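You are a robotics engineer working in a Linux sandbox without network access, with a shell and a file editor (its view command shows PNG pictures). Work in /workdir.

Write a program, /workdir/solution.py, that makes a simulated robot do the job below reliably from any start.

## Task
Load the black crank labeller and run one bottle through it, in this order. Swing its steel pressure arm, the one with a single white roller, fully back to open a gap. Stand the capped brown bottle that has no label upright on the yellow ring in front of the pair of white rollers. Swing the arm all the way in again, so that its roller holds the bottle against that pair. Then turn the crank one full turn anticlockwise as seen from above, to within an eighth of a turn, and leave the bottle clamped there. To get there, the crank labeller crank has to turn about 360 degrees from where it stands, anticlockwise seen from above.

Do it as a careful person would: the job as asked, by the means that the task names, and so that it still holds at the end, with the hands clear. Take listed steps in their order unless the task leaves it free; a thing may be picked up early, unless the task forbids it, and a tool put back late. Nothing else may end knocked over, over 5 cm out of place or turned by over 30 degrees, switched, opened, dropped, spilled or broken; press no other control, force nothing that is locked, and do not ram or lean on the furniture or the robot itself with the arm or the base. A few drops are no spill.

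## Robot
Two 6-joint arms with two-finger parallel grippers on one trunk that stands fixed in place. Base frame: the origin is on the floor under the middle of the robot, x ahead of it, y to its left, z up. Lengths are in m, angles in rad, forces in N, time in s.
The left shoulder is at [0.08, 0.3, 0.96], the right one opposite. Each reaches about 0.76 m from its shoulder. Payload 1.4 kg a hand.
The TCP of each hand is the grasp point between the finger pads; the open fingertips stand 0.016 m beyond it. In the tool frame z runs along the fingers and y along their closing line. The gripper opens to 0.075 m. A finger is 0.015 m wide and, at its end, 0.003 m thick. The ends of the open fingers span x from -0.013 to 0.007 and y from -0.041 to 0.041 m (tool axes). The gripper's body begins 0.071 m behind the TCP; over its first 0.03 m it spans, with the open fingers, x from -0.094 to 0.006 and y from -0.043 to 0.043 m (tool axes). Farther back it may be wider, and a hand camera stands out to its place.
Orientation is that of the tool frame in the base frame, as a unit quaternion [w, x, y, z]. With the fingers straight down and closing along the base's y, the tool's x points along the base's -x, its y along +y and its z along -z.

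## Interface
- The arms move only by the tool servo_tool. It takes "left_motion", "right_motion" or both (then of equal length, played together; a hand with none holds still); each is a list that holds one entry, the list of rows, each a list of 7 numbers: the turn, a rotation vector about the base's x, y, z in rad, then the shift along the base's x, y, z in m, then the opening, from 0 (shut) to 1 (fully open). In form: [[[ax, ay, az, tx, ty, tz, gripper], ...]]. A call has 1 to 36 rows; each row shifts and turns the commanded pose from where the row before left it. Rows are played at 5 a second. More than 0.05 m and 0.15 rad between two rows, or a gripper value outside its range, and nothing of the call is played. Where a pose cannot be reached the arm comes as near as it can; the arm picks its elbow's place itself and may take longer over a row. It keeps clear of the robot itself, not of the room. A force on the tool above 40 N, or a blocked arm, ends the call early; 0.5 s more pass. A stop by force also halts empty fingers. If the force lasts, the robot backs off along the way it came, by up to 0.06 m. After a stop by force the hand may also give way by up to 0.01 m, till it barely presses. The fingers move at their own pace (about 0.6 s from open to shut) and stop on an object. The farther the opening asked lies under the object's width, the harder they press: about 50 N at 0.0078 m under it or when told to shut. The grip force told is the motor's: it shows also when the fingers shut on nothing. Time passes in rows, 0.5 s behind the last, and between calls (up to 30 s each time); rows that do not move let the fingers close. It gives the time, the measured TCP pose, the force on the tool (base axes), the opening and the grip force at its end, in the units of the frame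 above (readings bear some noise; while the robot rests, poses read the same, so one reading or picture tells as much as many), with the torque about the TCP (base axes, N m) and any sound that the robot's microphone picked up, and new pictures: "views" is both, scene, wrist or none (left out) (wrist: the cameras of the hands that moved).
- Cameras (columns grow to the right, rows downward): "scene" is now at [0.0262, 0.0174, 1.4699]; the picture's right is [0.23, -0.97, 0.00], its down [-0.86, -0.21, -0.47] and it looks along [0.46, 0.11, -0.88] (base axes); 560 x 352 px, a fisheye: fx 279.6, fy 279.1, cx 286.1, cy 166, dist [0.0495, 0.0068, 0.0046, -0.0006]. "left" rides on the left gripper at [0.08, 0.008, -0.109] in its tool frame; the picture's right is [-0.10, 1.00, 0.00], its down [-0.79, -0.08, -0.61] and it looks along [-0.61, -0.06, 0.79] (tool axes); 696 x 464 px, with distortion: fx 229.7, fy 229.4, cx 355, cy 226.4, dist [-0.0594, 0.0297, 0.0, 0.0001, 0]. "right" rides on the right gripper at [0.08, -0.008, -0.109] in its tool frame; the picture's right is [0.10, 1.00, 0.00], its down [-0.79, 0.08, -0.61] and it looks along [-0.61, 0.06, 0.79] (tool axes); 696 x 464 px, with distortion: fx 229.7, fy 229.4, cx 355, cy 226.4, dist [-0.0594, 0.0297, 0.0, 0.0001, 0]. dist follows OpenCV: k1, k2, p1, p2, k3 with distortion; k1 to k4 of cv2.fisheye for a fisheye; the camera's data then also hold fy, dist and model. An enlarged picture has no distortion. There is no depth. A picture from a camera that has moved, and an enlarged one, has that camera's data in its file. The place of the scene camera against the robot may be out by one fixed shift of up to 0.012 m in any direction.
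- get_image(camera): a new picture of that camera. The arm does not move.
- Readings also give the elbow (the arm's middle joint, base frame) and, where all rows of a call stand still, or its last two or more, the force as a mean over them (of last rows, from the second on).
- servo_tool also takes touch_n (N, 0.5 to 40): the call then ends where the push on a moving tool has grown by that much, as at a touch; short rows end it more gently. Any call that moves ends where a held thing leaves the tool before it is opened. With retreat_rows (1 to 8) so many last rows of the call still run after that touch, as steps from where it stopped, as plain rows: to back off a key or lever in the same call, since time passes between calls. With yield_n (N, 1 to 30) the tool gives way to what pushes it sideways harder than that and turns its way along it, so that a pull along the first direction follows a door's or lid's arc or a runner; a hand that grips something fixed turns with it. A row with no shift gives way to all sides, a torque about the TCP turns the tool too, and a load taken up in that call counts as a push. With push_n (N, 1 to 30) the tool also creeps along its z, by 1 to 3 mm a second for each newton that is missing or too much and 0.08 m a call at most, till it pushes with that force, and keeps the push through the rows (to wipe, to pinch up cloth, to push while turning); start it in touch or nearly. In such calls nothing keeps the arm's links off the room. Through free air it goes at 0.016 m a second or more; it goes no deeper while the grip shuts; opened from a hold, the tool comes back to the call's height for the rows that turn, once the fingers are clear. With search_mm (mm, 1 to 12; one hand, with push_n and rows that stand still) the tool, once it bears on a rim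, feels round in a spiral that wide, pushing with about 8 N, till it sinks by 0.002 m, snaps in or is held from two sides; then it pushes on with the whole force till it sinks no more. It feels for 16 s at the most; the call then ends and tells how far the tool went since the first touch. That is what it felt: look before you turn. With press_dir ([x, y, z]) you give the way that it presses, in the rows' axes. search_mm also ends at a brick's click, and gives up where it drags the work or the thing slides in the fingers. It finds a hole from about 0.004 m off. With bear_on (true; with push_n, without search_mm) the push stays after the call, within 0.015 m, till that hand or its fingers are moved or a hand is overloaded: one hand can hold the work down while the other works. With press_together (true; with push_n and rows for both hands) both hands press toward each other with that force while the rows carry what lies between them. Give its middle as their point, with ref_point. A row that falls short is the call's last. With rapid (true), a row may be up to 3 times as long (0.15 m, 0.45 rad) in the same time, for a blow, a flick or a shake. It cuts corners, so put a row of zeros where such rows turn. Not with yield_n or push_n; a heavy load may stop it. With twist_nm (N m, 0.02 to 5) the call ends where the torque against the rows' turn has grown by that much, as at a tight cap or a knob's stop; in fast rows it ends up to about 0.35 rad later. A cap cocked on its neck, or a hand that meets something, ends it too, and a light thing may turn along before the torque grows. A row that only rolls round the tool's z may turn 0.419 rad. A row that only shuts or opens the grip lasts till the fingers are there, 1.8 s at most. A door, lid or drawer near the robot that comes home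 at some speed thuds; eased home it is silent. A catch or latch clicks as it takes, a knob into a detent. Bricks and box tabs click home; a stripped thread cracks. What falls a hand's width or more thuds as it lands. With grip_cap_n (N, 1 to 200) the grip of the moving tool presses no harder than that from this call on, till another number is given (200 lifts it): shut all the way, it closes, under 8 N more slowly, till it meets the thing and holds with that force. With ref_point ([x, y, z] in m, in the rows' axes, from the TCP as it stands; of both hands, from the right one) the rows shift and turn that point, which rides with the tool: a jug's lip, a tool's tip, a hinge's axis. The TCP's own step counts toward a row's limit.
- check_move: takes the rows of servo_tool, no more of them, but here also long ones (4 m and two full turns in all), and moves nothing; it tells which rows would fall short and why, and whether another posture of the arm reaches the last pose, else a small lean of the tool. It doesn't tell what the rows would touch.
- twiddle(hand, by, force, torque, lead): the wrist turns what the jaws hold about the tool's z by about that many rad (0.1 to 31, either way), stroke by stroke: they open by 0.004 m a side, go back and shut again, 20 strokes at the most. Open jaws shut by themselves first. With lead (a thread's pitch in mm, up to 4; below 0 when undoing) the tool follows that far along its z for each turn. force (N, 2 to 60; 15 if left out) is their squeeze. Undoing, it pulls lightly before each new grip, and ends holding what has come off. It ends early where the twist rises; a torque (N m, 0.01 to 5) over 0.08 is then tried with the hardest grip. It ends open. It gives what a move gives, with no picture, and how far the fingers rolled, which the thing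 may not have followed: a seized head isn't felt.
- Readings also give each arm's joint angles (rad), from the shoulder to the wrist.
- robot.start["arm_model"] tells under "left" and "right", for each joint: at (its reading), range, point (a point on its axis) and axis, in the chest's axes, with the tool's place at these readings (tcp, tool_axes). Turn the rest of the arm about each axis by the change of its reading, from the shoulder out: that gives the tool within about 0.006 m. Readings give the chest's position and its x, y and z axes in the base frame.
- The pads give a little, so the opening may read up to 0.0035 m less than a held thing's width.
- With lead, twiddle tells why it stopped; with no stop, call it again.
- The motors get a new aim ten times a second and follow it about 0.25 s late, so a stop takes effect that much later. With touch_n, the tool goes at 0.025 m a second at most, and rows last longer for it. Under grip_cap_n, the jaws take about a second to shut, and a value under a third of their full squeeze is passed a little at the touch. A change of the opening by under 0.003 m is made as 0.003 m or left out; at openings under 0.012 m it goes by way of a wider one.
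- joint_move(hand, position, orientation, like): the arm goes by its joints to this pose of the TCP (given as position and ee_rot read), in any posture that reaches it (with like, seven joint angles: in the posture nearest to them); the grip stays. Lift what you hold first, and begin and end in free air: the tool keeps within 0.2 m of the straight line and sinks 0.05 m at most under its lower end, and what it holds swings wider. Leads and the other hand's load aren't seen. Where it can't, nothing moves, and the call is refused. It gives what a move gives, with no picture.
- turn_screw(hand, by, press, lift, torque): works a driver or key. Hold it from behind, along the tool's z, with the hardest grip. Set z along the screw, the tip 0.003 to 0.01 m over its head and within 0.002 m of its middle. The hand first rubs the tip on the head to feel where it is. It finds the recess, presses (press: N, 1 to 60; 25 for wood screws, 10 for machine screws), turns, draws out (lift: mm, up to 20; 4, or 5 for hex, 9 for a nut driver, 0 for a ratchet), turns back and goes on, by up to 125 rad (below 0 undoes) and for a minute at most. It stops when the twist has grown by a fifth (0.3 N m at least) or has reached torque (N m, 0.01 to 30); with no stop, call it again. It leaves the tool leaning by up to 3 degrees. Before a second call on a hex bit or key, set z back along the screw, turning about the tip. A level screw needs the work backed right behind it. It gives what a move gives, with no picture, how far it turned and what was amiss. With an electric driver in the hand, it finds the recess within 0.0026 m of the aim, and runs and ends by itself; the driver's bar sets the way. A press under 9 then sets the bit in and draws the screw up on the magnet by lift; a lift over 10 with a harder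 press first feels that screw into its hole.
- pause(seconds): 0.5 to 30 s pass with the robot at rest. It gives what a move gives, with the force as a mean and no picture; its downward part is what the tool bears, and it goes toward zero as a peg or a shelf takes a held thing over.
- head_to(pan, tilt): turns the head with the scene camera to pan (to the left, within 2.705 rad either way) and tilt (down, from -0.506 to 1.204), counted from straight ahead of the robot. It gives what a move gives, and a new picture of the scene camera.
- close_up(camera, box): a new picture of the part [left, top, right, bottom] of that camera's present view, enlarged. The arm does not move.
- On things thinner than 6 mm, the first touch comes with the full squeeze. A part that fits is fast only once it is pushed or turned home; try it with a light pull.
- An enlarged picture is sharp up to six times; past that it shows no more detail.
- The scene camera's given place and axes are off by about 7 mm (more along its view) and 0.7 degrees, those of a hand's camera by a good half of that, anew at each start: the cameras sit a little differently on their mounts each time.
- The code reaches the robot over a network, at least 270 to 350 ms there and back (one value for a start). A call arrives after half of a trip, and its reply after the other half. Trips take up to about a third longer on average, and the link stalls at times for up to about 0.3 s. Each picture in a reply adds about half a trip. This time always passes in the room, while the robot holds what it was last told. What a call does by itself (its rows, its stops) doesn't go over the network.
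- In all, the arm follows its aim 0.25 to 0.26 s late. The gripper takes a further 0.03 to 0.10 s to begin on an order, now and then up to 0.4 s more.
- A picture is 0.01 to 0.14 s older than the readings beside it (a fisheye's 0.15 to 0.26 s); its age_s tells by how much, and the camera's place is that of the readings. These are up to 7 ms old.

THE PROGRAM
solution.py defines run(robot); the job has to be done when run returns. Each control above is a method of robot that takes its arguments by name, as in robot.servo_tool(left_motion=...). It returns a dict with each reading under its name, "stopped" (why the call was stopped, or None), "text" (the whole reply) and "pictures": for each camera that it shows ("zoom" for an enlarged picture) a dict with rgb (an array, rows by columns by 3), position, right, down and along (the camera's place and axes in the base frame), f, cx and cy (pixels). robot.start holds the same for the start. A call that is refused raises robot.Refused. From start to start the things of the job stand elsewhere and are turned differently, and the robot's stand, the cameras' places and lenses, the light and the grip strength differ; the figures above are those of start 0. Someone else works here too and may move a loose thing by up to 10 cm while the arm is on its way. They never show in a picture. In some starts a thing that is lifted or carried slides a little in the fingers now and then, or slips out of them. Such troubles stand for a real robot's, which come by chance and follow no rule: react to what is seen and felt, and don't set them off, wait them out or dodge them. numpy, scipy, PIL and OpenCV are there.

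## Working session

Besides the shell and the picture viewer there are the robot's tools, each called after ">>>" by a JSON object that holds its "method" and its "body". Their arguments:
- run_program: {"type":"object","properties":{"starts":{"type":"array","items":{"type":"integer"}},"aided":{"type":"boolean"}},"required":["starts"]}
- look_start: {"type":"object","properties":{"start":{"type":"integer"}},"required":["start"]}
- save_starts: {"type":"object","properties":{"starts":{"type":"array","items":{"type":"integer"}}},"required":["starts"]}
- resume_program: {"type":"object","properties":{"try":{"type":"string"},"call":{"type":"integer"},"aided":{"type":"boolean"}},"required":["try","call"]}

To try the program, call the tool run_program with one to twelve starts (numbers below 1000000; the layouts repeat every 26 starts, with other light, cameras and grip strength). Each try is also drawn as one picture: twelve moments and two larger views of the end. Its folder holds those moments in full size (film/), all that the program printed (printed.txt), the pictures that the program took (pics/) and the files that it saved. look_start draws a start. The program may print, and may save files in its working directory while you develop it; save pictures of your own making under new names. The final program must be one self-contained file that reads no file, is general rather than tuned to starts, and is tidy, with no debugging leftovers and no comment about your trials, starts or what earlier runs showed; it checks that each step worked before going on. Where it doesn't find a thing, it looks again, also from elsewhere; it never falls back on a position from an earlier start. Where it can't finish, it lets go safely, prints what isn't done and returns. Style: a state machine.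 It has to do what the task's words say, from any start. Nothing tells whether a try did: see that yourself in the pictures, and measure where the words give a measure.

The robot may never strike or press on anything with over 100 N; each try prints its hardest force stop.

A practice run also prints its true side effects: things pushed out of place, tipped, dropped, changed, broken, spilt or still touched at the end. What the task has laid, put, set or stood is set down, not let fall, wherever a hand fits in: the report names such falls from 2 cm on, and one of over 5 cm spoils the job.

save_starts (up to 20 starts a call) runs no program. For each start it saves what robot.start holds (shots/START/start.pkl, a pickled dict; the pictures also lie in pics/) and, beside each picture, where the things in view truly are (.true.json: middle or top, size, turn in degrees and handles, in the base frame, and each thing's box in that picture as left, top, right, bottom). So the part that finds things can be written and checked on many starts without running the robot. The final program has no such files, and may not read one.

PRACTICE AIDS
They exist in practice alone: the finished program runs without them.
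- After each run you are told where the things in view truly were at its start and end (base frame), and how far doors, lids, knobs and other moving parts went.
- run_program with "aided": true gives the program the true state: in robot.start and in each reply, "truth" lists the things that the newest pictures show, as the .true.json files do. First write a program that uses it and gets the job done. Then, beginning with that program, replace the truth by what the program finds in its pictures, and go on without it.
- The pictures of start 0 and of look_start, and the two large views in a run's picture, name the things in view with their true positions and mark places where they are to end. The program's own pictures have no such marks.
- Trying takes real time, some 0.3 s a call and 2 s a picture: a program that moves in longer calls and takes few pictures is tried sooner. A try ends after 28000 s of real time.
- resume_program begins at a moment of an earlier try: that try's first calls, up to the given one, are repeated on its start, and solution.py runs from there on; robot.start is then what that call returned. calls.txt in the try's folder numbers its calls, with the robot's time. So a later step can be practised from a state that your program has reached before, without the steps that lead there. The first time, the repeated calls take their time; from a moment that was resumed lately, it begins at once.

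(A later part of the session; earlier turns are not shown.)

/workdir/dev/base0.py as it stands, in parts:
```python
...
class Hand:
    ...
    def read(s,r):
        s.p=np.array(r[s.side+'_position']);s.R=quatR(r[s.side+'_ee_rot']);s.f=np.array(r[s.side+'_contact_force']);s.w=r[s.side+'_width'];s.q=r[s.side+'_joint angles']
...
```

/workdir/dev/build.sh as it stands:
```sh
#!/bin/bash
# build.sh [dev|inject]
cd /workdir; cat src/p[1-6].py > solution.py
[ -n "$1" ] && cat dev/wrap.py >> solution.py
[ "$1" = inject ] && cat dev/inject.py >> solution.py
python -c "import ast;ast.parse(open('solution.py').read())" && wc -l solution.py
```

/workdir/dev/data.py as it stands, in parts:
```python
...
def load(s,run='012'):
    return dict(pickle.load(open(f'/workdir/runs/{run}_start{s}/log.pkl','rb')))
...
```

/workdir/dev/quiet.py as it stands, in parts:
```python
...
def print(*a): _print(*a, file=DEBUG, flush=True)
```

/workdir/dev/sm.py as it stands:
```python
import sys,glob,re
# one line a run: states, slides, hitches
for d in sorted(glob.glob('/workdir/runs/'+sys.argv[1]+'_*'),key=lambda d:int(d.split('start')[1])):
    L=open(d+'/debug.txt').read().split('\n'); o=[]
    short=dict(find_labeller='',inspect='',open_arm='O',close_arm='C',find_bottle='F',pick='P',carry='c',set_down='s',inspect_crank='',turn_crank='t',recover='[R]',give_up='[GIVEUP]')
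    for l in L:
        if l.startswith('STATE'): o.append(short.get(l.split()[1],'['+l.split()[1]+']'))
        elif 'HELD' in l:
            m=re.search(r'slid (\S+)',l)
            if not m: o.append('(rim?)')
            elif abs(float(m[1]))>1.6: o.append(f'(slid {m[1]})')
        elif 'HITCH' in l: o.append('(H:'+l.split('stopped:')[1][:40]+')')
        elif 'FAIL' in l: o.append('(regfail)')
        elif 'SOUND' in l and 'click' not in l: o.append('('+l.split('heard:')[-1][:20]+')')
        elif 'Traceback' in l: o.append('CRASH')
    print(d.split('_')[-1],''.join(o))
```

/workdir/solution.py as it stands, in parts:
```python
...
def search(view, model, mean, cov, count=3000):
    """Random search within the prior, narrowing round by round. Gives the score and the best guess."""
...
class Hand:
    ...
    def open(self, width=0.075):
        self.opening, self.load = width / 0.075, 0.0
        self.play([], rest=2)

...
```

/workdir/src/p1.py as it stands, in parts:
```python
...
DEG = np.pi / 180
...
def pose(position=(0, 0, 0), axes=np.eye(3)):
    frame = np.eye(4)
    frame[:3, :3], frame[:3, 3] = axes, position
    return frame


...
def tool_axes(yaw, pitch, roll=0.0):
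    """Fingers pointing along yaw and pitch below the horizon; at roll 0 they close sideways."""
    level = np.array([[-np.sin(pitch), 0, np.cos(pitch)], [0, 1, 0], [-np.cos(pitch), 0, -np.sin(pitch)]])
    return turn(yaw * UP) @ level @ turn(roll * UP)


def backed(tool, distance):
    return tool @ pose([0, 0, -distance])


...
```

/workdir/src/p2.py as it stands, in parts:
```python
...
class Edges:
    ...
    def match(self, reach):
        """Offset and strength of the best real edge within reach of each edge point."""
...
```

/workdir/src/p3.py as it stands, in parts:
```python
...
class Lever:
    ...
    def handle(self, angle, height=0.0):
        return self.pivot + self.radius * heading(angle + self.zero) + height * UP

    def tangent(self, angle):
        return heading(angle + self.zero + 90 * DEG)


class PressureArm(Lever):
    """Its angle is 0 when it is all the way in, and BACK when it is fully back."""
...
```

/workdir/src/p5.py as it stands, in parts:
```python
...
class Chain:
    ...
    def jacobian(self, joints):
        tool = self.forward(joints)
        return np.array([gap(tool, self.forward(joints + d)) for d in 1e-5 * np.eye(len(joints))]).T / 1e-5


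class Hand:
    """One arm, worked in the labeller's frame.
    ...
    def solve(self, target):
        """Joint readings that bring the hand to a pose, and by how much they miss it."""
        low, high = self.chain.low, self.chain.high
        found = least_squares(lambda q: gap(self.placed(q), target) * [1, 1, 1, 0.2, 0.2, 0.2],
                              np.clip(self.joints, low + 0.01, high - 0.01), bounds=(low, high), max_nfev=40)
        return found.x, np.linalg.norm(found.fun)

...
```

```bash
cd /workdir
python dev/sm.py 019; grep -A200 SLIP runs/019_start23/debug.txt | grep -v '^    l t' | cut -c1-190 | head -40; grep -A12 SLIP runs/019_start14/debug.txt | cut -c1-190; grep -A14 SLIP runs/019_start21/debug.txt | cut -c1-190
```

```text
start0 OFPPPcsC
start14 OFPc[R]F[GIVEUP]
start15 OFPPFPcsC
start16 OFPPPcsC
start19 OFPcs[R]C
start21 OFPc[R]FPcsC
start23 OFPc[R]FPcsC
start25 OFPPPcsC
SLIP at row 9 16
STATE recover t 80
STATE inspect t 85
  f13 REG l OK q 0.53 n 284 step [0.4 0.9 0.2] [ 0.1 -0.1  0.2  0. ]  TRUE arm 50.0 crank -90.0 bottle [-29. -24.  -0.] tilt 0
  f14 REG l OK q 0.55 n 336 step [-0.1 -0.  -0.2] [ 0.  -0.   0.  -0.1] angle 49.9 TRUE arm 50.0 crank -90.0 bottle [-29. -24.  -0.] tilt 0
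  f15 STANDING [-29.5 -23.2   0.1] q 0.48 brown 0.68 slim -0.6 TRUE arm 50.0 crank -90.0 bottle [-29. -24.  -0.] tilt 0
STATE find_bottle t 89
STATE pick t 89
  pitch 37
  f16 STANDING [-25.9 -22.8  -1.5] q 0.35 brown 0.78 slim -0.0 TRUE arm 50.0 crank -90.0 bottle [-29. -24.  -0.] tilt 0
  f17 STANDING [-24.8 -28.    0.1] q 0.53 brown 0.91 slim 0.4 TRUE arm 50.0 crank -90.0 bottle [-29. -24.  -0.] tilt 0
  f18 STANDING [-28.1 -26.5   3.5] q 0.49 brown 0.91 slim 0.4 TRUE arm 50.0 crank -90.0 bottle [-29. -24.  -0.] tilt 0
  f19 HELD slid -0.5 w 27.4 tcp [-0.9 -0.7 82.6] foot [-28.1 -26.5   4. ] tilt [0. 0.] TRUE arm 50.0 crank -90.0 bottle [-30. -24.   1.] tilt 1
STATE carry t 114
  f20 HELD slid -1.0 w 27.4 tcp [-0.9 -0.7 82.1] foot [-8.4  0.2 24.4] tilt [-0.1  0.1] TRUE arm 50.0 crank -90.0 bottle [-11.   1.  20.] tilt 0
  f21 REG l OK q 0.53 n 217 step [-1.1  1.2 -3.8] [0.  0.2 0.1 0.3] angle 50.2 TRUE arm 50.0 crank -90.0 bottle [-11.   1.  20.] tilt 0
STATE set_down t 117
  f22 HELD slid -0.0 w 27.4 tcp [-0.9 -0.7 82.1] foot [-5.6 -0.3 24.5] tilt [-0.2  0.2] TRUE arm 50.0 crank -90.0 bottle [-7. -1. 24.] tilt 0
  f23 REG l OK q 0.52 n 208 step [ 0.1 -0.2  0.1] [-0.  -0.1 -0.1  0. ] angle 50.2 TRUE arm 50.0 crank -90.0 bottle [-7. -1. 24.] tilt 0
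STATE inspect t 135
  f24 REG l OK q 0.54 n 200 step [ 0.1 -0.4  1.4] [-0.1 -0.2 -0.1  0. ]  TRUE arm 50.0 crank -90.0 bottle [-3.  0. -0.] tilt 0
  f25 REG l OK q 0.57 n 253 step [-0.1  0.1  0.1] [-0.   0.  -0.  -0.2] angle 49.8 TRUE arm 50.0 crank -90.0 bottle [-3.  0. -0.] tilt 0
  f26 STANDING [-1.3 -0.7 -0.1] q 0.74 brown 0.89 slim -0.3 TRUE arm 50.0 crank -90.0 bottle [-3.  0. -0.] tilt 0
STATE close_arm t 139
  f27 REG l OK q 0.57 n 236 step [ 0.1 -0.9 -0.7] [-0.   0.2  0.  -0.2] angle 49.7 TRUE arm 50.0 crank -90.0 bottle [-3.  0. -0.] tilt 0
  drive 50 -> 3
  drove to 2.5
STATE inspect t 165
  f28 REG l OK q 0.53 n 205 step [-0.2  0.8  0.5] [ 0.  -0.1  0.1  0. ]  TRUE arm 2.5 crank -90.0 bottle [4. 0. 1.] tilt 0
  f29 REG l OK q 0.59 n 253 step [-0.  -0.1  0.2] [ 0.  -0.   0.   0.3] angle 2.3 TRUE arm 2.5 crank -90.0 bottle [4. 0. 1.] tilt 0
  f30 STANDING [-0.1  1.1  0.1] q 0.65 brown 0.47 slim -0.0 TRUE arm 2.5 crank -90.0 bottle [4. 0. 1.] tilt 0
    r t 175 at [-270.1 -462.   215.8] lag [-0.1 -2.  -4.2] 0.9deg F [-0.1 -0.7 -2.5] w 75.0 elb 1.22
SLIP at row 2 16
    l t 82 at [ -7.1  -0.4 149.9] lag [-2.2 -0.2  2.8] 0.5deg F [-5.1 -0.1 -1.9] w 0.0 elb 0.97
STATE recover t 83
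    l t 85 at [ -6.2  -1.  150.2] lag [-1.3 -0.9  3.1] 0.3deg F [-8.3  0.  -4.3] w 74.9 elb 0.96
    l t 88 at [-53.4  24.2 224.7] lag [-2.2  1.4  2.4] 0.4deg F [-4.5  0.6 -3.6] w 74.9 elb 0.83
STATE inspect t 88
    l t 90 at [-195.8   30.8  190.7] lag [4.3 0.7 0.6] 0.7deg F [2.3 0.4 1.6] w 74.9 elb 1.42
  f13 REG l OK q 0.59 n 283 step [0.3 1.4 0.4] [ 0.  -0.1  0.2  0. ]  TRUE arm 50.0 crank -90.0 bottle [-156.  -63.  -55.] tilt 90
  f14 REG l OK q 0.59 n 336 step [-0.1  0.2 -0.1] [-0.  -0.  -0.  -0.1] angle 49.9 TRUE arm 50.0 crank -90.0 bottle [-156.  -63.  -55.] tilt 90
  f0 STANDING None no spot TRUE arm 50.0 crank -90.0 bottle [-156.  -63.  -55.] tilt 90
STATE find_bottle t 92
  f15 STANDING None q 0.47 brown 0.18 slim 0.2 TRUE arm 50.0 crank -90.0 bottle [-156.  -63.  -55.] tilt 90
  f16 STANDING None q -0.01 brown 0.28 slim 0.0 TRUE arm 50.0 crank -90.0 bottle [-156.  -63.  -55.] tilt 90
SLIP at row 6 16
    l t 66 at [-110.6 -113.3   88.5] lag [-0.1 -0.5 -3.5] 0.8deg F [ 0.3 -0.2 -0.9] w 0.0 elb 1.57
STATE recover t 67
    l t 69 at [-111.2 -113.1   88.3] lag [-0.6 -0.3 -3.7] 0.8deg F [ 0.6 -1.6  0.3] w 75.1 elb 1.57
    l t 71 at [-154.7  -89.3  163.8] lag [-0.4  1.   0.6] 0.4deg F [-6.1  3.6 -5. ] w 75.1 elb 1.49
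STATE inspect t 71
    l t 73 at [-196.7   29.3  184. ] lag [ 3.2 -0.6 -6. ] 0.6deg F [-0.3 -0.8 -1.4] w 75.1 elb 1.45
  f12 REG l OK q 0.61 n 278 step [-0.2  0.3 -0.2] [-0.   0.1  0.   0. ]  TRUE arm 50.0 crank -90.0 bottle [-165. -190.  -30.] tilt 0
  f13 REG l OK q 0.61 n 331 step [-0.  -0.   0.1] [-0.   0.   0.  -0.1] angle 49.9 TRUE arm 50.0 crank -90.0 bottle [-165. -190.  -30.] tilt 0
  f0 STANDING None no spot TRUE arm 50.0 crank -90.0 bottle [-165. -190.  -30.] tilt 0
STATE find_bottle t 74
  f14 STANDING [-164.8 -190.2  -30.2] q 0.53 brown 0.65 slim 0.2 TRUE arm 50.0 crank -90.0 bottle [-165. -190.  -30.] tilt 0
STATE pick t 76
  pitch 37
    l t 79 at [-220.6 -142.1  168.7] lag [0.4 3.3 6.3] 0.2deg F [-2.1  2.4  0.5] w 75.1 elb 1.53
```

```bash
cd /workdir && cat > dev/margins.py <<'E'
import sys,glob,re,numpy as np,collections
R=collections.defaultdict(list)
for pat in sys.argv[1:]:
  for d in glob.glob('/workdir/runs/'+pat+'_*'):
    st=None; seen=collections.Counter(); arm=0; k=0
    for l in open(d+'/debug.txt'):
        if l.startswith('STATE'): st=l.split()[1]; seen[st]+=1; k=0
        m=re.search(r'STANDING \[(.*?)\] q (\S+) brown (\S+)',l)
        if m:
            k+=1; key=st+('_%d'%k if st=='pick' else '')+('_clamped' if st=='inspect' and seen['close_arm'] else '')
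            R[key].append((float(m[2]),float(m[3]),np.hypot(*(np.array(m[1].split(),float)[:2]+[1,0]))))
        m=re.search(r'REG (\w) \w+ q (\S+)',l)
        if m:
            R['reg '+st].append((float(m[2]),0,0))
            a=re.search(r'angle (\S+)',l)
            if a and st=='inspect' and seen['open_arm']: R['angle '+('in' if seen['close_arm'] else 'back')].append((float(a[1]),0,0))
        m=re.search(r'HELD .* tcp \[(.*?)\].*foot \[(.*?)\].*bottle \[(.*?)\]',l)
        if m and st=='carry' and abs(float(m[3].split()[0]))<30: R['over ring true z'].append((float(m[3].split()[2]),0,0))
for k,v in R.items(): v=np.array(v); print('%-22s n%4d'%(k,len(v)),'min',v.min(0).round(2),'med',np.median(v,0).round(2),'max',v.max(0).round(2))
E
python dev/margins.py 016 017 018; awk 'length>120{print FILENAME": "FNR": "length}' src/*.py; python -m pyflakes solution.py 2>&1 | head -3
```

```text
reg inspect            n 300 min [0.44 0.   0.  ] med [0.56 0.   0.  ] max [0.62 0.   0.  ]
reg open_arm           n  30 min [0.46 0.   0.  ] med [0.49 0.   0.  ] max [0.54 0.   0.  ]
angle back             n  60 min [49.7  0.   0. ] med [49.85  0.    0.  ] max [50.  0.  0.]
find_bottle            n  30 min [  0.59   0.53 332.49] med [  0.64   0.6  358.3 ] max [  0.68   0.66 379.06]
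pick_1                 n  30 min [  0.55   0.55 335.86] med [  0.6    0.68 361.37] max [  0.65   0.75 380.61]
pick_2                 n  30 min [  0.52   0.72 337.77] med [  0.62   0.81 362.99] max [  0.67   0.91 382.27]
pick_3                 n  30 min [  0.53   0.73 337.74] med [  0.62   0.81 362.4 ] max [  0.67   0.9  382.37]
over ring true z       n  22 min [49.  0.  0.] med [51.5  0.   0. ] max [57.  0.  0.]
reg carry              n  30 min [0.49 0.   0.  ] med [0.53 0.   0.  ] max [0.57 0.   0.  ]
reg set_down           n  30 min [0.46 0.   0.  ] med [0.5 0.  0. ] max [0.52 0.   0.  ]
inspect                n  30 min [0.68 0.82 0.36] med [0.74 0.95 1.14] max [0.77 1.   2.55]
reg close_arm          n  30 min [0.51 0.   0.  ] med [0.57 0.   0.  ] max [0.6 0.  0. ]
angle in               n  60 min [2.1 0.  0. ] med [2.3 0.  0. ] max [3. 0. 0.]
inspect_clamped        n  60 min [0.47 0.4  0.98] med [0.66 0.48 1.48] max [0.7  0.56 3.31]
reg inspect_crank      n 410 min [0.42 0.   0.  ] med [0.5 0.  0. ] max [0.61 0.   0.  ]
reg turn_crank         n 175 min [0.39 0.   0.  ] med [0.54 0.   0.  ] max [0.73 0.   0.  ]
src/p4.py: 50: 121
src/p4.py: 78: 121
src/p5.py: 180: 125
src/p6.py: 65: 122
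python3.13: No module named pyflakes
```

```bash
cd /workdir && python - <<'E'
import glob,re,numpy as np
o=[]
for d in sorted(glob.glob('runs/01[678]_*')):
    on=False; m={'l':0,'r':0}; n={'l':0,'r':0}; c=0; F={'l':0,'r':0}
    for l in open(d+'/debug.txt'):
        if l.startswith('  drive'): on=True; c=0
        if l.startswith('  drove'): on=False
        g=re.match(r'\s+([lr]) t .* lag \[(.*?)\].* F \[(.*?)\]',l)
        if on and g:
            c+=1; s=g[1]; n[s]=max(n[s],c); m[s]=max(m[s],np.linalg.norm(np.array(g[2].split(),float))); F[s]=max(F[s],np.linalg.norm(np.array(g[3].split(),float)))
    o.append([m['l'],n['l'],F['l'],m['r'],n['r'],F['r']])
o=np.array(o); np.set_printoptions(linewidth=200,precision=0,suppress=True)
for k,name in enumerate(['arm lag','arm calls','arm F','crank lag','crank calls','crank F']): print(name,np.sort(o[:,k]))
E
grep -A14 'drive' runs/018_start100/debug.txt | grep -v 'REG\|STATE\|pitch' | sed -n 28,80p | cut -c1-120
```

```text
arm lag [27. 28. 31. 39. 40. 40. 40. 40. 44. 45. 46. 48. 48. 51. 57. 58. 60. 61. 62. 62. 63. 65. 66. 67. 68. 69. 74. 80. 81. 81.]
arm calls [8. 8. 8. 8. 8. 8. 8. 8. 8. 8. 8. 8. 8. 8. 8. 8. 8. 8. 8. 8. 8. 8. 8. 8. 8. 8. 8. 8. 8. 8.]
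arm F [10. 11. 11. 11. 11. 11. 12. 12. 12. 12. 14. 14. 14. 14. 14. 16. 16. 16. 16. 16. 16. 17. 17. 17. 18. 18. 18. 20. 20. 20.]
crank lag [44. 44. 45. 45. 45. 45. 46. 46. 46. 46. 46. 47. 47. 47. 48. 48. 48. 48. 49. 49. 50. 50. 51. 53. 53. 54. 54. 55. 56. 57.]
crank calls [ 8.  8.  8.  8.  8.  8.  8.  8.  8.  8.  8.  8.  8.  8.  8.  8.  8.  9.  9.  9.  9.  9.  9.  9.  9.  9. 10. 10. 10. 10.]
crank F [12. 13. 13. 13. 13. 13. 14. 14. 14. 14. 14. 14. 14. 14. 15. 15. 15. 16. 16. 16. 17. 17. 17. 17. 17. 17. 18. 19. 20. 21.]
    l t 130 at [-200.    29.8  189.7] lag [ 0.  -0.2 -0.3] 0.8deg F [ 3.3 -0.6  2.3] w 75.0 elb 1.45
--
  drive -88 -> -31
    r t 158 at [  55.4 -219.8  164.6] lag [-4.5 -3.3  0.2] 1.1deg F [-10.4  -3.7  -1.5] w 23.0 elb 1.22
    r t 160 at [  66.6 -212.   165.2] lag [-3.8 -9.5 -1.5] 1.6deg F [-8.1 -4.5 -1.2] w 23.0 elb 1.12
    r t 162 at [  79.8 -200.4  165.8] lag [  6.3 -24.1  -1.1] 4.2deg F [-4.8 -5.5 -2.5] w 22.8 elb 0.95
    r t 165 at [  87.5 -189.3  165.7] lag [ 14.  -33.9   0.7] 5.3deg F [-7.4 -7.  -1.3] w 22.6 elb 0.74
    r t 166 at [  89.2 -192.8  165.2] lag [ 0.2 -2.8  2.2] 0.7deg F [-9.5 -3.9 -3.4] w 22.6 elb 0.71
  drove to -27.1
    r t 168 at [  89.  -191.9  167. ] lag [ 0.  -1.9  4. ] 0.7deg F [-5.5 -1.4 -2.1] w 75.0 elb 0.70
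    r t 170 at [  38.1 -233.9  164.6] lag [ 1.2  4.4 -7.9] 1.0deg F [5.4 1.3 1.2] w 75.0 elb 1.26
    r t 174 at [-117.2 -291.   209.4] lag [ 2.8 -0.9 -0.6] 0.5deg F [4.6 0.1 2.3] w 75.0 elb 1.40
--
  drive -34 -> 83
    r t 195 at [  91.  -201.7  172.3] lag [  2.7 -13.7   4.4] 2.8deg F [-7.8 -5.2 -1.8] w 0.7 elb 1.11
    r t 197 at [  97.3 -189.5  172.6] lag [  7.7 -20.4   4.6] 4.3deg F [-6.7 -4.8 -0.9] w 0.7 elb 1.00
    r t 199 at [ 100.6 -178.1  172.9] lag [ 14.  -26.4   4.6] 5.7deg F [-6.1 -5.2 -2.1] w 0.7 elb 0.90
    r t 201 at [ 101.4 -171.3  172.7] lag [ 20.5 -34.8   3.9] 7.6deg F [-5.7 -6.3 -2.1] w 0.7 elb 0.83
    r t 202 at [  93.8 -156.7  173.6] lag [ 20.1 -32.3   4.3] 6.9deg F [-5.3 -5.2 -1.9] w 0.7 elb 0.80
    r t 204 at [  77.  -131.5  174.4] lag [ 12.9 -18.1   3.9] 4.1deg F [-7.8 -4.7 -3.1] w 0.7 elb 0.73
    r t 206 at [  57.6 -121.6  174.5] lag [ 8.8 -7.6  3.6] 3.1deg F [ 1.4 -0.6 -0.1] w 0.7 elb 0.69
    r t 208 at [  59.5 -125.6  173. ] lag [2.3 0.3 4.6] 1.3deg F [9.8 4.1 2.2] w 0.7 elb 0.69
  drove to 83.5
    r t 209 at [  68.7 -136.1  176.5] lag [-1.7  2.   8.2] 0.8deg F [-6.9 -2.3 -1.8] w 0.7 elb 0.54
    r t 211 at [  23.7 -183.4  173.4] lag [ 2.9  3.4 -8.5] 1.2deg F [-1.7  0.5 -1.1] w 0.7 elb 1.20
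    r t 217 at [-114.1 -287.   211.8] lag [5.9 3.  1.8] 0.6deg F [4.3 1.3 3.5] w 74.6 elb 1.37
--
  drive 78 -> 137
    r t 236 at [  41.3 -108.6  161.7] lag [10.7 -2.7 -0.5] 1.8deg F [9.6 3.9 0. ] w 23.0 elb 0.93
    r t 238 at [  30.2 -109.3  161.6] lag [12.1 -2.   0.9] 2.3deg F [11.7  5.1  0.9] w 23.1 elb 1.05
    r t 240 at [  17.2 -113.6  161.4] lag [10.1  0.6  3. ] 2.6deg F [12.7  6.3  0.6] w 23.1 elb 1.13
    r t 242 at [   5.2 -125.9  160.6] lag [5.3 7.1 3.2] 3.1deg F [8.6 5.3 0.2] w 23.5 elb 1.18
    r t 243 at [   1.5 -130.2  160.4] lag [ 2.2 14.4  2.6] 3.1deg F [ 7.5  6.9 -0.2] w 23.5 elb 1.18
    r t 245 at [   0.4 -127.5  160.9] lag [ 1.4  0.9 -2.1] 0.5deg F [4.4 2.4 0.8] w 23.5 elb 1.18
  drove to 138.2
    r t 246 at [   0.7 -127.4  160.6] lag [ 1.7  1.  -2.4] 0.4deg F [-0.7 -0.9 -1.2] w 74.6 elb 1.18
    r t 248 at [ -38.2 -178.9  160.2] lag [ 2.8  4.3 -6.6] 1.1deg F [4.7 2.7 1.1] w 74.6 elb 1.52
    r t 252 at [-114.9 -289.3  202.4] lag [ 5.1  0.8 -7.5] 0.7deg F [ 1.6 -0.3 -1.2] w 74.6 elb 1.40
--
  drive 137 -> 205
    r t 269 at [  -5.8 -140.6  160.1] lag [ 2.2 10.3 -1. ] 1.5deg F [7.5 6.3 2.4] w 23.5 elb 1.09
    r t 270 at [ -10.5 -152.1  160. ] lag [-0.8 16.6 -0.8] 2.6deg F [5.8 5.6 0.9] w 23.5 elb 1.24
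    r t 272 at [ -12.6 -163.1  159.9] lag [-5.8 22.9 -1.1] 3.9deg F [7.8 7.4 1. ] w 23.5 elb 1.29
    r t 274 at [ -12.6 -174.2  159.5] lag [-12.1  27.5  -2.3] 4.5deg F [-4.   3.  -1.7] w 23.5 elb 1.25
    r t 276 at [ -11.  -182.1  159.1] lag [-19.1  33.6  -3.4] 5.9deg F [-5.2  5.4  0.2] w 23.5 elb 1.18
    r t 278 at [ -10.7 -183.5  159.4] lag [-22.2  37.7  -3.1] 6.9deg F [-6.9  4.7 -0.2] w 23.6 elb 1.18
    r t 280 at [ -10.5 -184.8  159.1] lag [-24.9  41.3  -3.4] 7.9deg F [-6.1  5.3 -4.2] w 23.6 elb 1.18
    r t 282 at [ -12.9 -179.3  159.5] lag [-1.8  6.  -3.5] 2.3deg F [4.1 1.5 2.7] w 23.6 elb 1.19
  drove to 201.7
    r t 284 at [ -11.  -182.4  156.9] lag [ 0.1  2.9 -6.1] 0.7deg F [ 0.9  0.5 -1. ] w 75.0 elb 1.20
    r t 286 at [ -52.4 -231.7  169.1] lag [ 1.3  3.4 -5.1] 1.1deg F [4.4 1.5 2.1] w 75.0 elb 1.46
    r t 289 at [-118.3 -290.2  205.3] lag [ 1.7 -0.1 -4.7] 0.4deg F [2.5 0.5 0.9] w 75.0 elb 1.41
--
```

```bash
cd /workdir && python - <<'E'
import glob,re,numpy as np
R=[]
for d in sorted(glob.glob('runs/01[678]_*')):
    on=False
    for l in open(d+'/debug.txt'):
        if l.startswith('  drive'): on=True; cur=[d+l.rstrip()]; m=0
        g=re.match(r'\s+l t .* lag \[(.*?)\]',l)
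        if on and g: cur.append(l.rstrip()[:110]); m=max(m,np.linalg.norm(np.array(g[1].split(),float)))
        if l.startswith('  drove'):
            on=False
            if m: R.append((m,cur+[l.rstrip()]))
R.sort(key=lambda r:-r[0])
for m,c in R[:2]: print('\n'.join(c))
print([ (int(m),c[0][-8:]) for m,c in R[:24]])
print('\n'.join(next(c for m,c in R if '-> 50' in c[0])))
E
```

```text
runs/016_start13  drive -0 -> 50
    l t 20 at [-53.6  73.6  69.9] lag [28.3  1.9  1.2] 6.0deg F [11.7  1.1  1. ] w 19.3 elb 1.09
    l t 22 at [-56.7  73.2  69.4] lag [42.7  5.2  5.4] 8.8deg F [19.9  0.9  2. ] w 19.3 elb 1.12
    l t 24 at [-58.5  72.6  68.8] lag [58.3  8.4  9. ] 12.3deg F [17.6  3.1  0.4] w 19.3 elb 1.16
    l t 26 at [-63.   72.3  68.6] lag [70.8 11.6 12.7] 15.3deg F [18.2  2.7  0.1] w 19.3 elb 1.17
    l t 27 at [-73.3  71.5  68.4] lag [77.9 15.4 15.4] 17.5deg F [16.4  2.1 -0.2] w 19.3 elb 1.21
    l t 29 at [-122.5   58.8   68.9] lag [46.  10.1 19.1] 11.9deg F [12.5 -1.3  7.1] w 19.6 elb 1.28
    l t 31 at [-172.2   20.3   68.7] lag [12.  -1.9 12.8] 4.5deg F [ 2.5 -4.5  5.2] w 19.6 elb 1.49
    l t 33 at [-173.1   18.1   69.2] lag [-1.6 -1.  -2.8] 3.1deg F [-1.5  2.5 -1.1] w 19.3 elb 1.51
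  drove to 49.4
runs/016_start25  drive -0 -> 50
    l t 22 at [-54.7  73.9  68.3] lag [27.3  2.4 -0.1] 5.3deg F [11.5 -0.8  0.2] w 19.4 elb 1.05
    l t 24 at [-57.6  73.7  67.7] lag [41.8  5.9  4. ] 8.3deg F [14.2  1.7  0. ] w 19.4 elb 1.10
    l t 25 at [-60.   73.5  67.5] lag [56.7  9.5  8.1] 11.6deg F [17.1  1.1  0.8] w 19.4 elb 1.13
    l t 27 at [-63.8  73.1  67.1] lag [69.9 12.8 11.3] 15.1deg F [19.8  2.   0.2] w 19.4 elb 1.17
    l t 29 at [-73.3  72.2  66.5] lag [77.8 16.5 13.4] 17.3deg F [17.   1.7  0.1] w 19.4 elb 1.20
    l t 31 at [-122.4   59.7   67.1] lag [45.4 10.8 17. ] 11.3deg F [ 7.6 -1.   4.7] w 19.5 elb 1.24
    l t 33 at [-173.2   19.5   67.5] lag [10.  -1.1  9.8] 3.8deg F [ 2.2 -4.2  4.5] w 19.6 elb 1.41
    l t 35 at [-174.9   17.2   68.5] lag [-3.3 -1.7 -3.3] 3.5deg F [-2.3  3.4 -4.2] w 19.4 elb 1.40
  drove to 49.5
[(80, '-0 -> 50'), (80, '-0 -> 50'), (80, ' 50 -> 3'), (77, ' 50 -> 3'), (77, ' 50 -> 3'), (76, ' 0 -> 50'), (74, ' 50 -> 3'), (69, '-0 -> 50'), (68, '-0 -> 50'), (67, '-0 -> 50'), (67, '-0 -> 50'), (67, ' 50 -> 3'), (65, ' 50 -> 3'), (64, ' 50 -> 3'), (64, ' 50 -> 3'), (64, '-0 -> 50'), (63, ' 50 -> 3'), (63, '-0 -> 50'), (62, ' 50 -> 3'), (62, '-0 -> 50'), (61, '-0 -> 50'), (61, ' 50 -> 3'), (61, '-0 -> 50'), (61, ' 50 -> 3')]
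runs/016_start13  drive -0 -> 50
    l t 20 at [-53.6  73.6  69.9] lag [28.3  1.9  1.2] 6.0deg F [11.7  1.1  1. ] w 19.3 elb 1.09
    l t 22 at [-56.7  73.2  69.4] lag [42.7  5.2  5.4] 8.8deg F [19.9  0.9  2. ] w 19.3 elb 1.12
    l t 24 at [-58.5  72.6  68.8] lag [58.3  8.4  9. ] 12.3deg F [17.6  3.1  0.4] w 19.3 elb 1.16
    l t 26 at [-63.   72.3  68.6] lag [70.8 11.6 12.7] 15.3deg F [18.2  2.7  0.1] w 19.3 elb 1.17
    l t 27 at [-73.3  71.5  68.4] lag [77.9 15.4 15.4] 17.5deg F [16.4  2.1 -0.2] w 19.3 elb 1.21
    l t 29 at [-122.5   58.8   68.9] lag [46.  10.1 19.1] 11.9deg F [12.5 -1.3  7.1] w 19.6 elb 1.28
    l t 31 at [-172.2   20.3   68.7] lag [12.  -1.9 12.8] 4.5deg F [ 2.5 -4.5  5.2] w 19.6 elb 1.49
    l t 33 at [-173.1   18.1   69.2] lag [-1.6 -1.  -2.8] 3.1deg F [-1.5  2.5 -1.1] w 19.3 elb 1.51
  drove to 49.4
```

```bash
cd /workdir && export OMP_NUM_THREADS=1 OPENBLAS_NUM_THREADS=1 && python - <<'E'
import pickle,glob,types,numpy as np
exec(''.join(open(f).read() for f in sorted(glob.glob('src/p[1-6].py'))))
np.set_printoptions(precision=2,suppress=True,linewidth=200)
st=pickle.load(open('shots/1/start.pkl','rb'))
h=Hand(types.SimpleNamespace(start=st),'left',pose([.62,.16,.93])); arm=PressureArm()
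print(h.chain.low,h.chain.high)
for pitch,y0,k in [(55,-30,1),(45,-20,1),(40,-15,1),(35,-15,1),(30,-15,1),(35,-10,1),(35,-5,1),(25,-10,1)]:
    s=''
    for a in (0,50):
        T=pose(arm.handle(a*DEG,.072),tool_axes((y0+k*a)*DEG,pitch*DEG)); q,m=h.solve(T); J=h.chain.jacobian(q)[:3]; t=J.T@arm.tangent(a*DEG)
        qb,mb=h.solve(backed(T,.07))
        s+=f' | a{a} miss {m*1e3:.0f}/{mb*1e3:.0f} q {q} tau20 {20*t} c {1e3*np.sum(t**2/h.STIFFNESS):.1f}'
    print(pitch,y0,s)
E
grep -A9 'drive 50' runs/016_start13/debug.txt | cut -c1-110; grep -A9 'drive 50' runs/016_start25/debug.txt | cut -c1-110
```

```text
[-2.58 -1.54  0.3  -1.54  0.03 -2.06] [3.02 2.06 3.05 1.54 3.11 2.06]
55 -30  | a0 miss 0/0 q [ 0.08  0.62  0.99  0.97  1.32 -0.37] tau20 [ 1.3  -0.84  3.45  4.47 -0.53  0.44] c 4.7 | a50 miss 0/0 q [0.41 0.21 1.56 0.9  1.97 0.66] tau20 [ 7.5  -0.24  1.25  1.31 -3.02  0.44] c 3.9
45 -20  | a0 miss 0/0 q [ 0.08  0.42  1.39  0.57  1.38 -0.19] tau20 [ 1.3  -0.84  3.98  4.02 -0.59  0.3 ] c 4.0 | a50 miss 0/0 q [0.49 0.18 1.65 0.83 2.21 0.84] tau20 [ 7.5  -0.18  0.92  0.9  -2.84  0.3 ] c 3.5
40 -15  | a0 miss 0/0 q [ 0.09  0.34  1.54  0.39  1.44 -0.11] tau20 [ 1.3  -0.84  4.12  3.75 -0.56  0.23] c 3.6 | a50 miss 0/0 q [0.53 0.19 1.66 0.83 2.34 0.95] tau20 [ 7.5  -0.14  0.73  0.7  -2.71  0.23] c 3.2
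35 -15  | a0 miss 0/0 q [ 0.09  0.29  1.67  0.23  1.43 -0.1 ] tau20 [ 1.3  -0.84  4.21  3.47 -0.6   0.23] c 3.2 | a50 miss 0/0 q [0.56 0.16 1.74 0.73 2.43 0.93] tau20 [ 7.5  -0.12  0.6   0.54 -2.55  0.23] c 3.0
30 -15  | a0 miss 0/0 q [ 0.08  0.24  1.79  0.07  1.42 -0.09] tau20 [ 1.3  -0.84  4.27  3.16 -0.65  0.23] c 2.8 | a50 miss 0/0 q [0.59 0.14 1.81 0.63 2.51 0.91] tau20 [ 7.5  -0.09  0.48  0.4  -2.38  0.23] c 2.8
35 -10  | a0 miss 0/0 q [ 0.11  0.28  1.68  0.22  1.52 -0.04] tau20 [ 1.3  -0.83  4.21  3.45 -0.49  0.15] c 3.2 | a50 miss 0/0 q [0.57 0.22 1.65 0.86 2.47 1.07] tau20 [ 7.5  -0.11  0.56  0.51 -2.55  0.15] c 3.0
35 -5  | a0 miss 0/0 q [0.14 0.28 1.68 0.22 1.61 0.03] tau20 [ 1.3  -0.83  4.19  3.44 -0.36  0.08] c 3.1 | a50 miss 0/0 q [0.58 0.29 1.56 1.01 2.5  1.22] tau20 [ 7.5  -0.1   0.52  0.49 -2.56  0.08] c 3.0
25 -10  | a0 miss 0/0 q [ 0.11  0.21  1.91 -0.1   1.51 -0.03] tau20 [ 1.3  -0.83  4.3   2.81 -0.52  0.15] c 2.4 | a50 miss 0/0 q [0.63 0.19 1.79 0.68 2.64 1.03] tau20 [ 7.5  -0.06  0.31  0.25 -2.16  0.15] c 2.6
  drive 50 -> 3
    l t 116 at [-167.6   23.4   69.3] lag [-17.3 -16.1  -5.2] 4.3deg F [-3.9 -6.4  0.9] w 19.5 elb 1.51
    l t 117 at [-165.9   24.3   69.5] lag [-29.5 -26.1  -9.4] 7.4deg F [-7.7 -7.9  0.5] w 19.5 elb 1.51
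    l t 119 at [-164.5   25.5   69.6] lag [-40.7 -35.2 -15.4] 10.7deg F [-11.7  -9.   -0.5] w 19.5 elb 1.51
    l t 121 at [-160.6   29.    69.7] lag [-48.5 -42.  -22.3] 13.8deg F [-12.   -9.6  -0.1] w 19.3 elb 1.51
    l t 123 at [-153.6   35.9   70. ] lag [-55.9 -45.1 -29.3] 16.9deg F [-15.   -7.   -1.5] w 19.3 elb 1.50
    l t 125 at [-113.9   61.7   70.7] lag [-34.  -28.6 -37.4] 13.0deg F [-8.3 -2.7 -6.5] w 19.3 elb 1.48
    l t 127 at [-52.7  76.   71.8] lag [-13.2 -12.4 -33.7] 6.6deg F [ 0.  -0.8 -7. ] w 19.6 elb 1.27
    l t 129 at [-53.8  74.8  70.4] lag [-1.1 -0.2 -1.7] 2.7deg F [-7.8 -2.3 -4. ] w 19.3 elb 0.91
  drove to 1.0
  drive 50 -> 3
    l t 123 at [-167.7   23.3   71.1] lag [-17.8 -16.8  -2.8] 4.5deg F [-1.2 -7.3  3. ] w 19.4 elb 1.39
    l t 125 at [-165.9   24.9   70.9] lag [-29.7 -26.4  -6.6] 8.1deg F [-5.3 -8.5  3. ] w 19.4 elb 1.39
    l t 126 at [-164.5   26.2   71.2] lag [-40.4 -35.6 -11.5] 11.3deg F [-8.6 -9.8  1.8] w 19.4 elb 1.39
    l t 128 at [-161.6   28.8   70.9] lag [-49.4 -43.5 -17.5] 14.1deg F [-11.9  -9.3  -1.7] w 19.4 elb 1.39
    l t 130 at [-155.3   35.    71.2] lag [-55.7 -47.7 -23.7] 17.5deg F [-14.8  -8.5  -1.3] w 19.4 elb 1.40
    l t 132 at [-116.    61.6   72.1] lag [-32.7 -30.6 -30.8] 13.5deg F [-8.3 -1.5 -7.6] w 19.4 elb 1.38
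    l t 134 at [-52.9  77.4  73.1] lag [-10.7 -12.4 -30.3] 6.5deg F [-1.8 -1.7 -9.2] w 19.5 elb 1.22
    l t 136 at [-53.8  75.5  71.8] lag [-1.4  0.6 -0.1] 3.1deg F [-3.1 -2.1 -2.1] w 19.4 elb 0.84
  drove to 0.9
```

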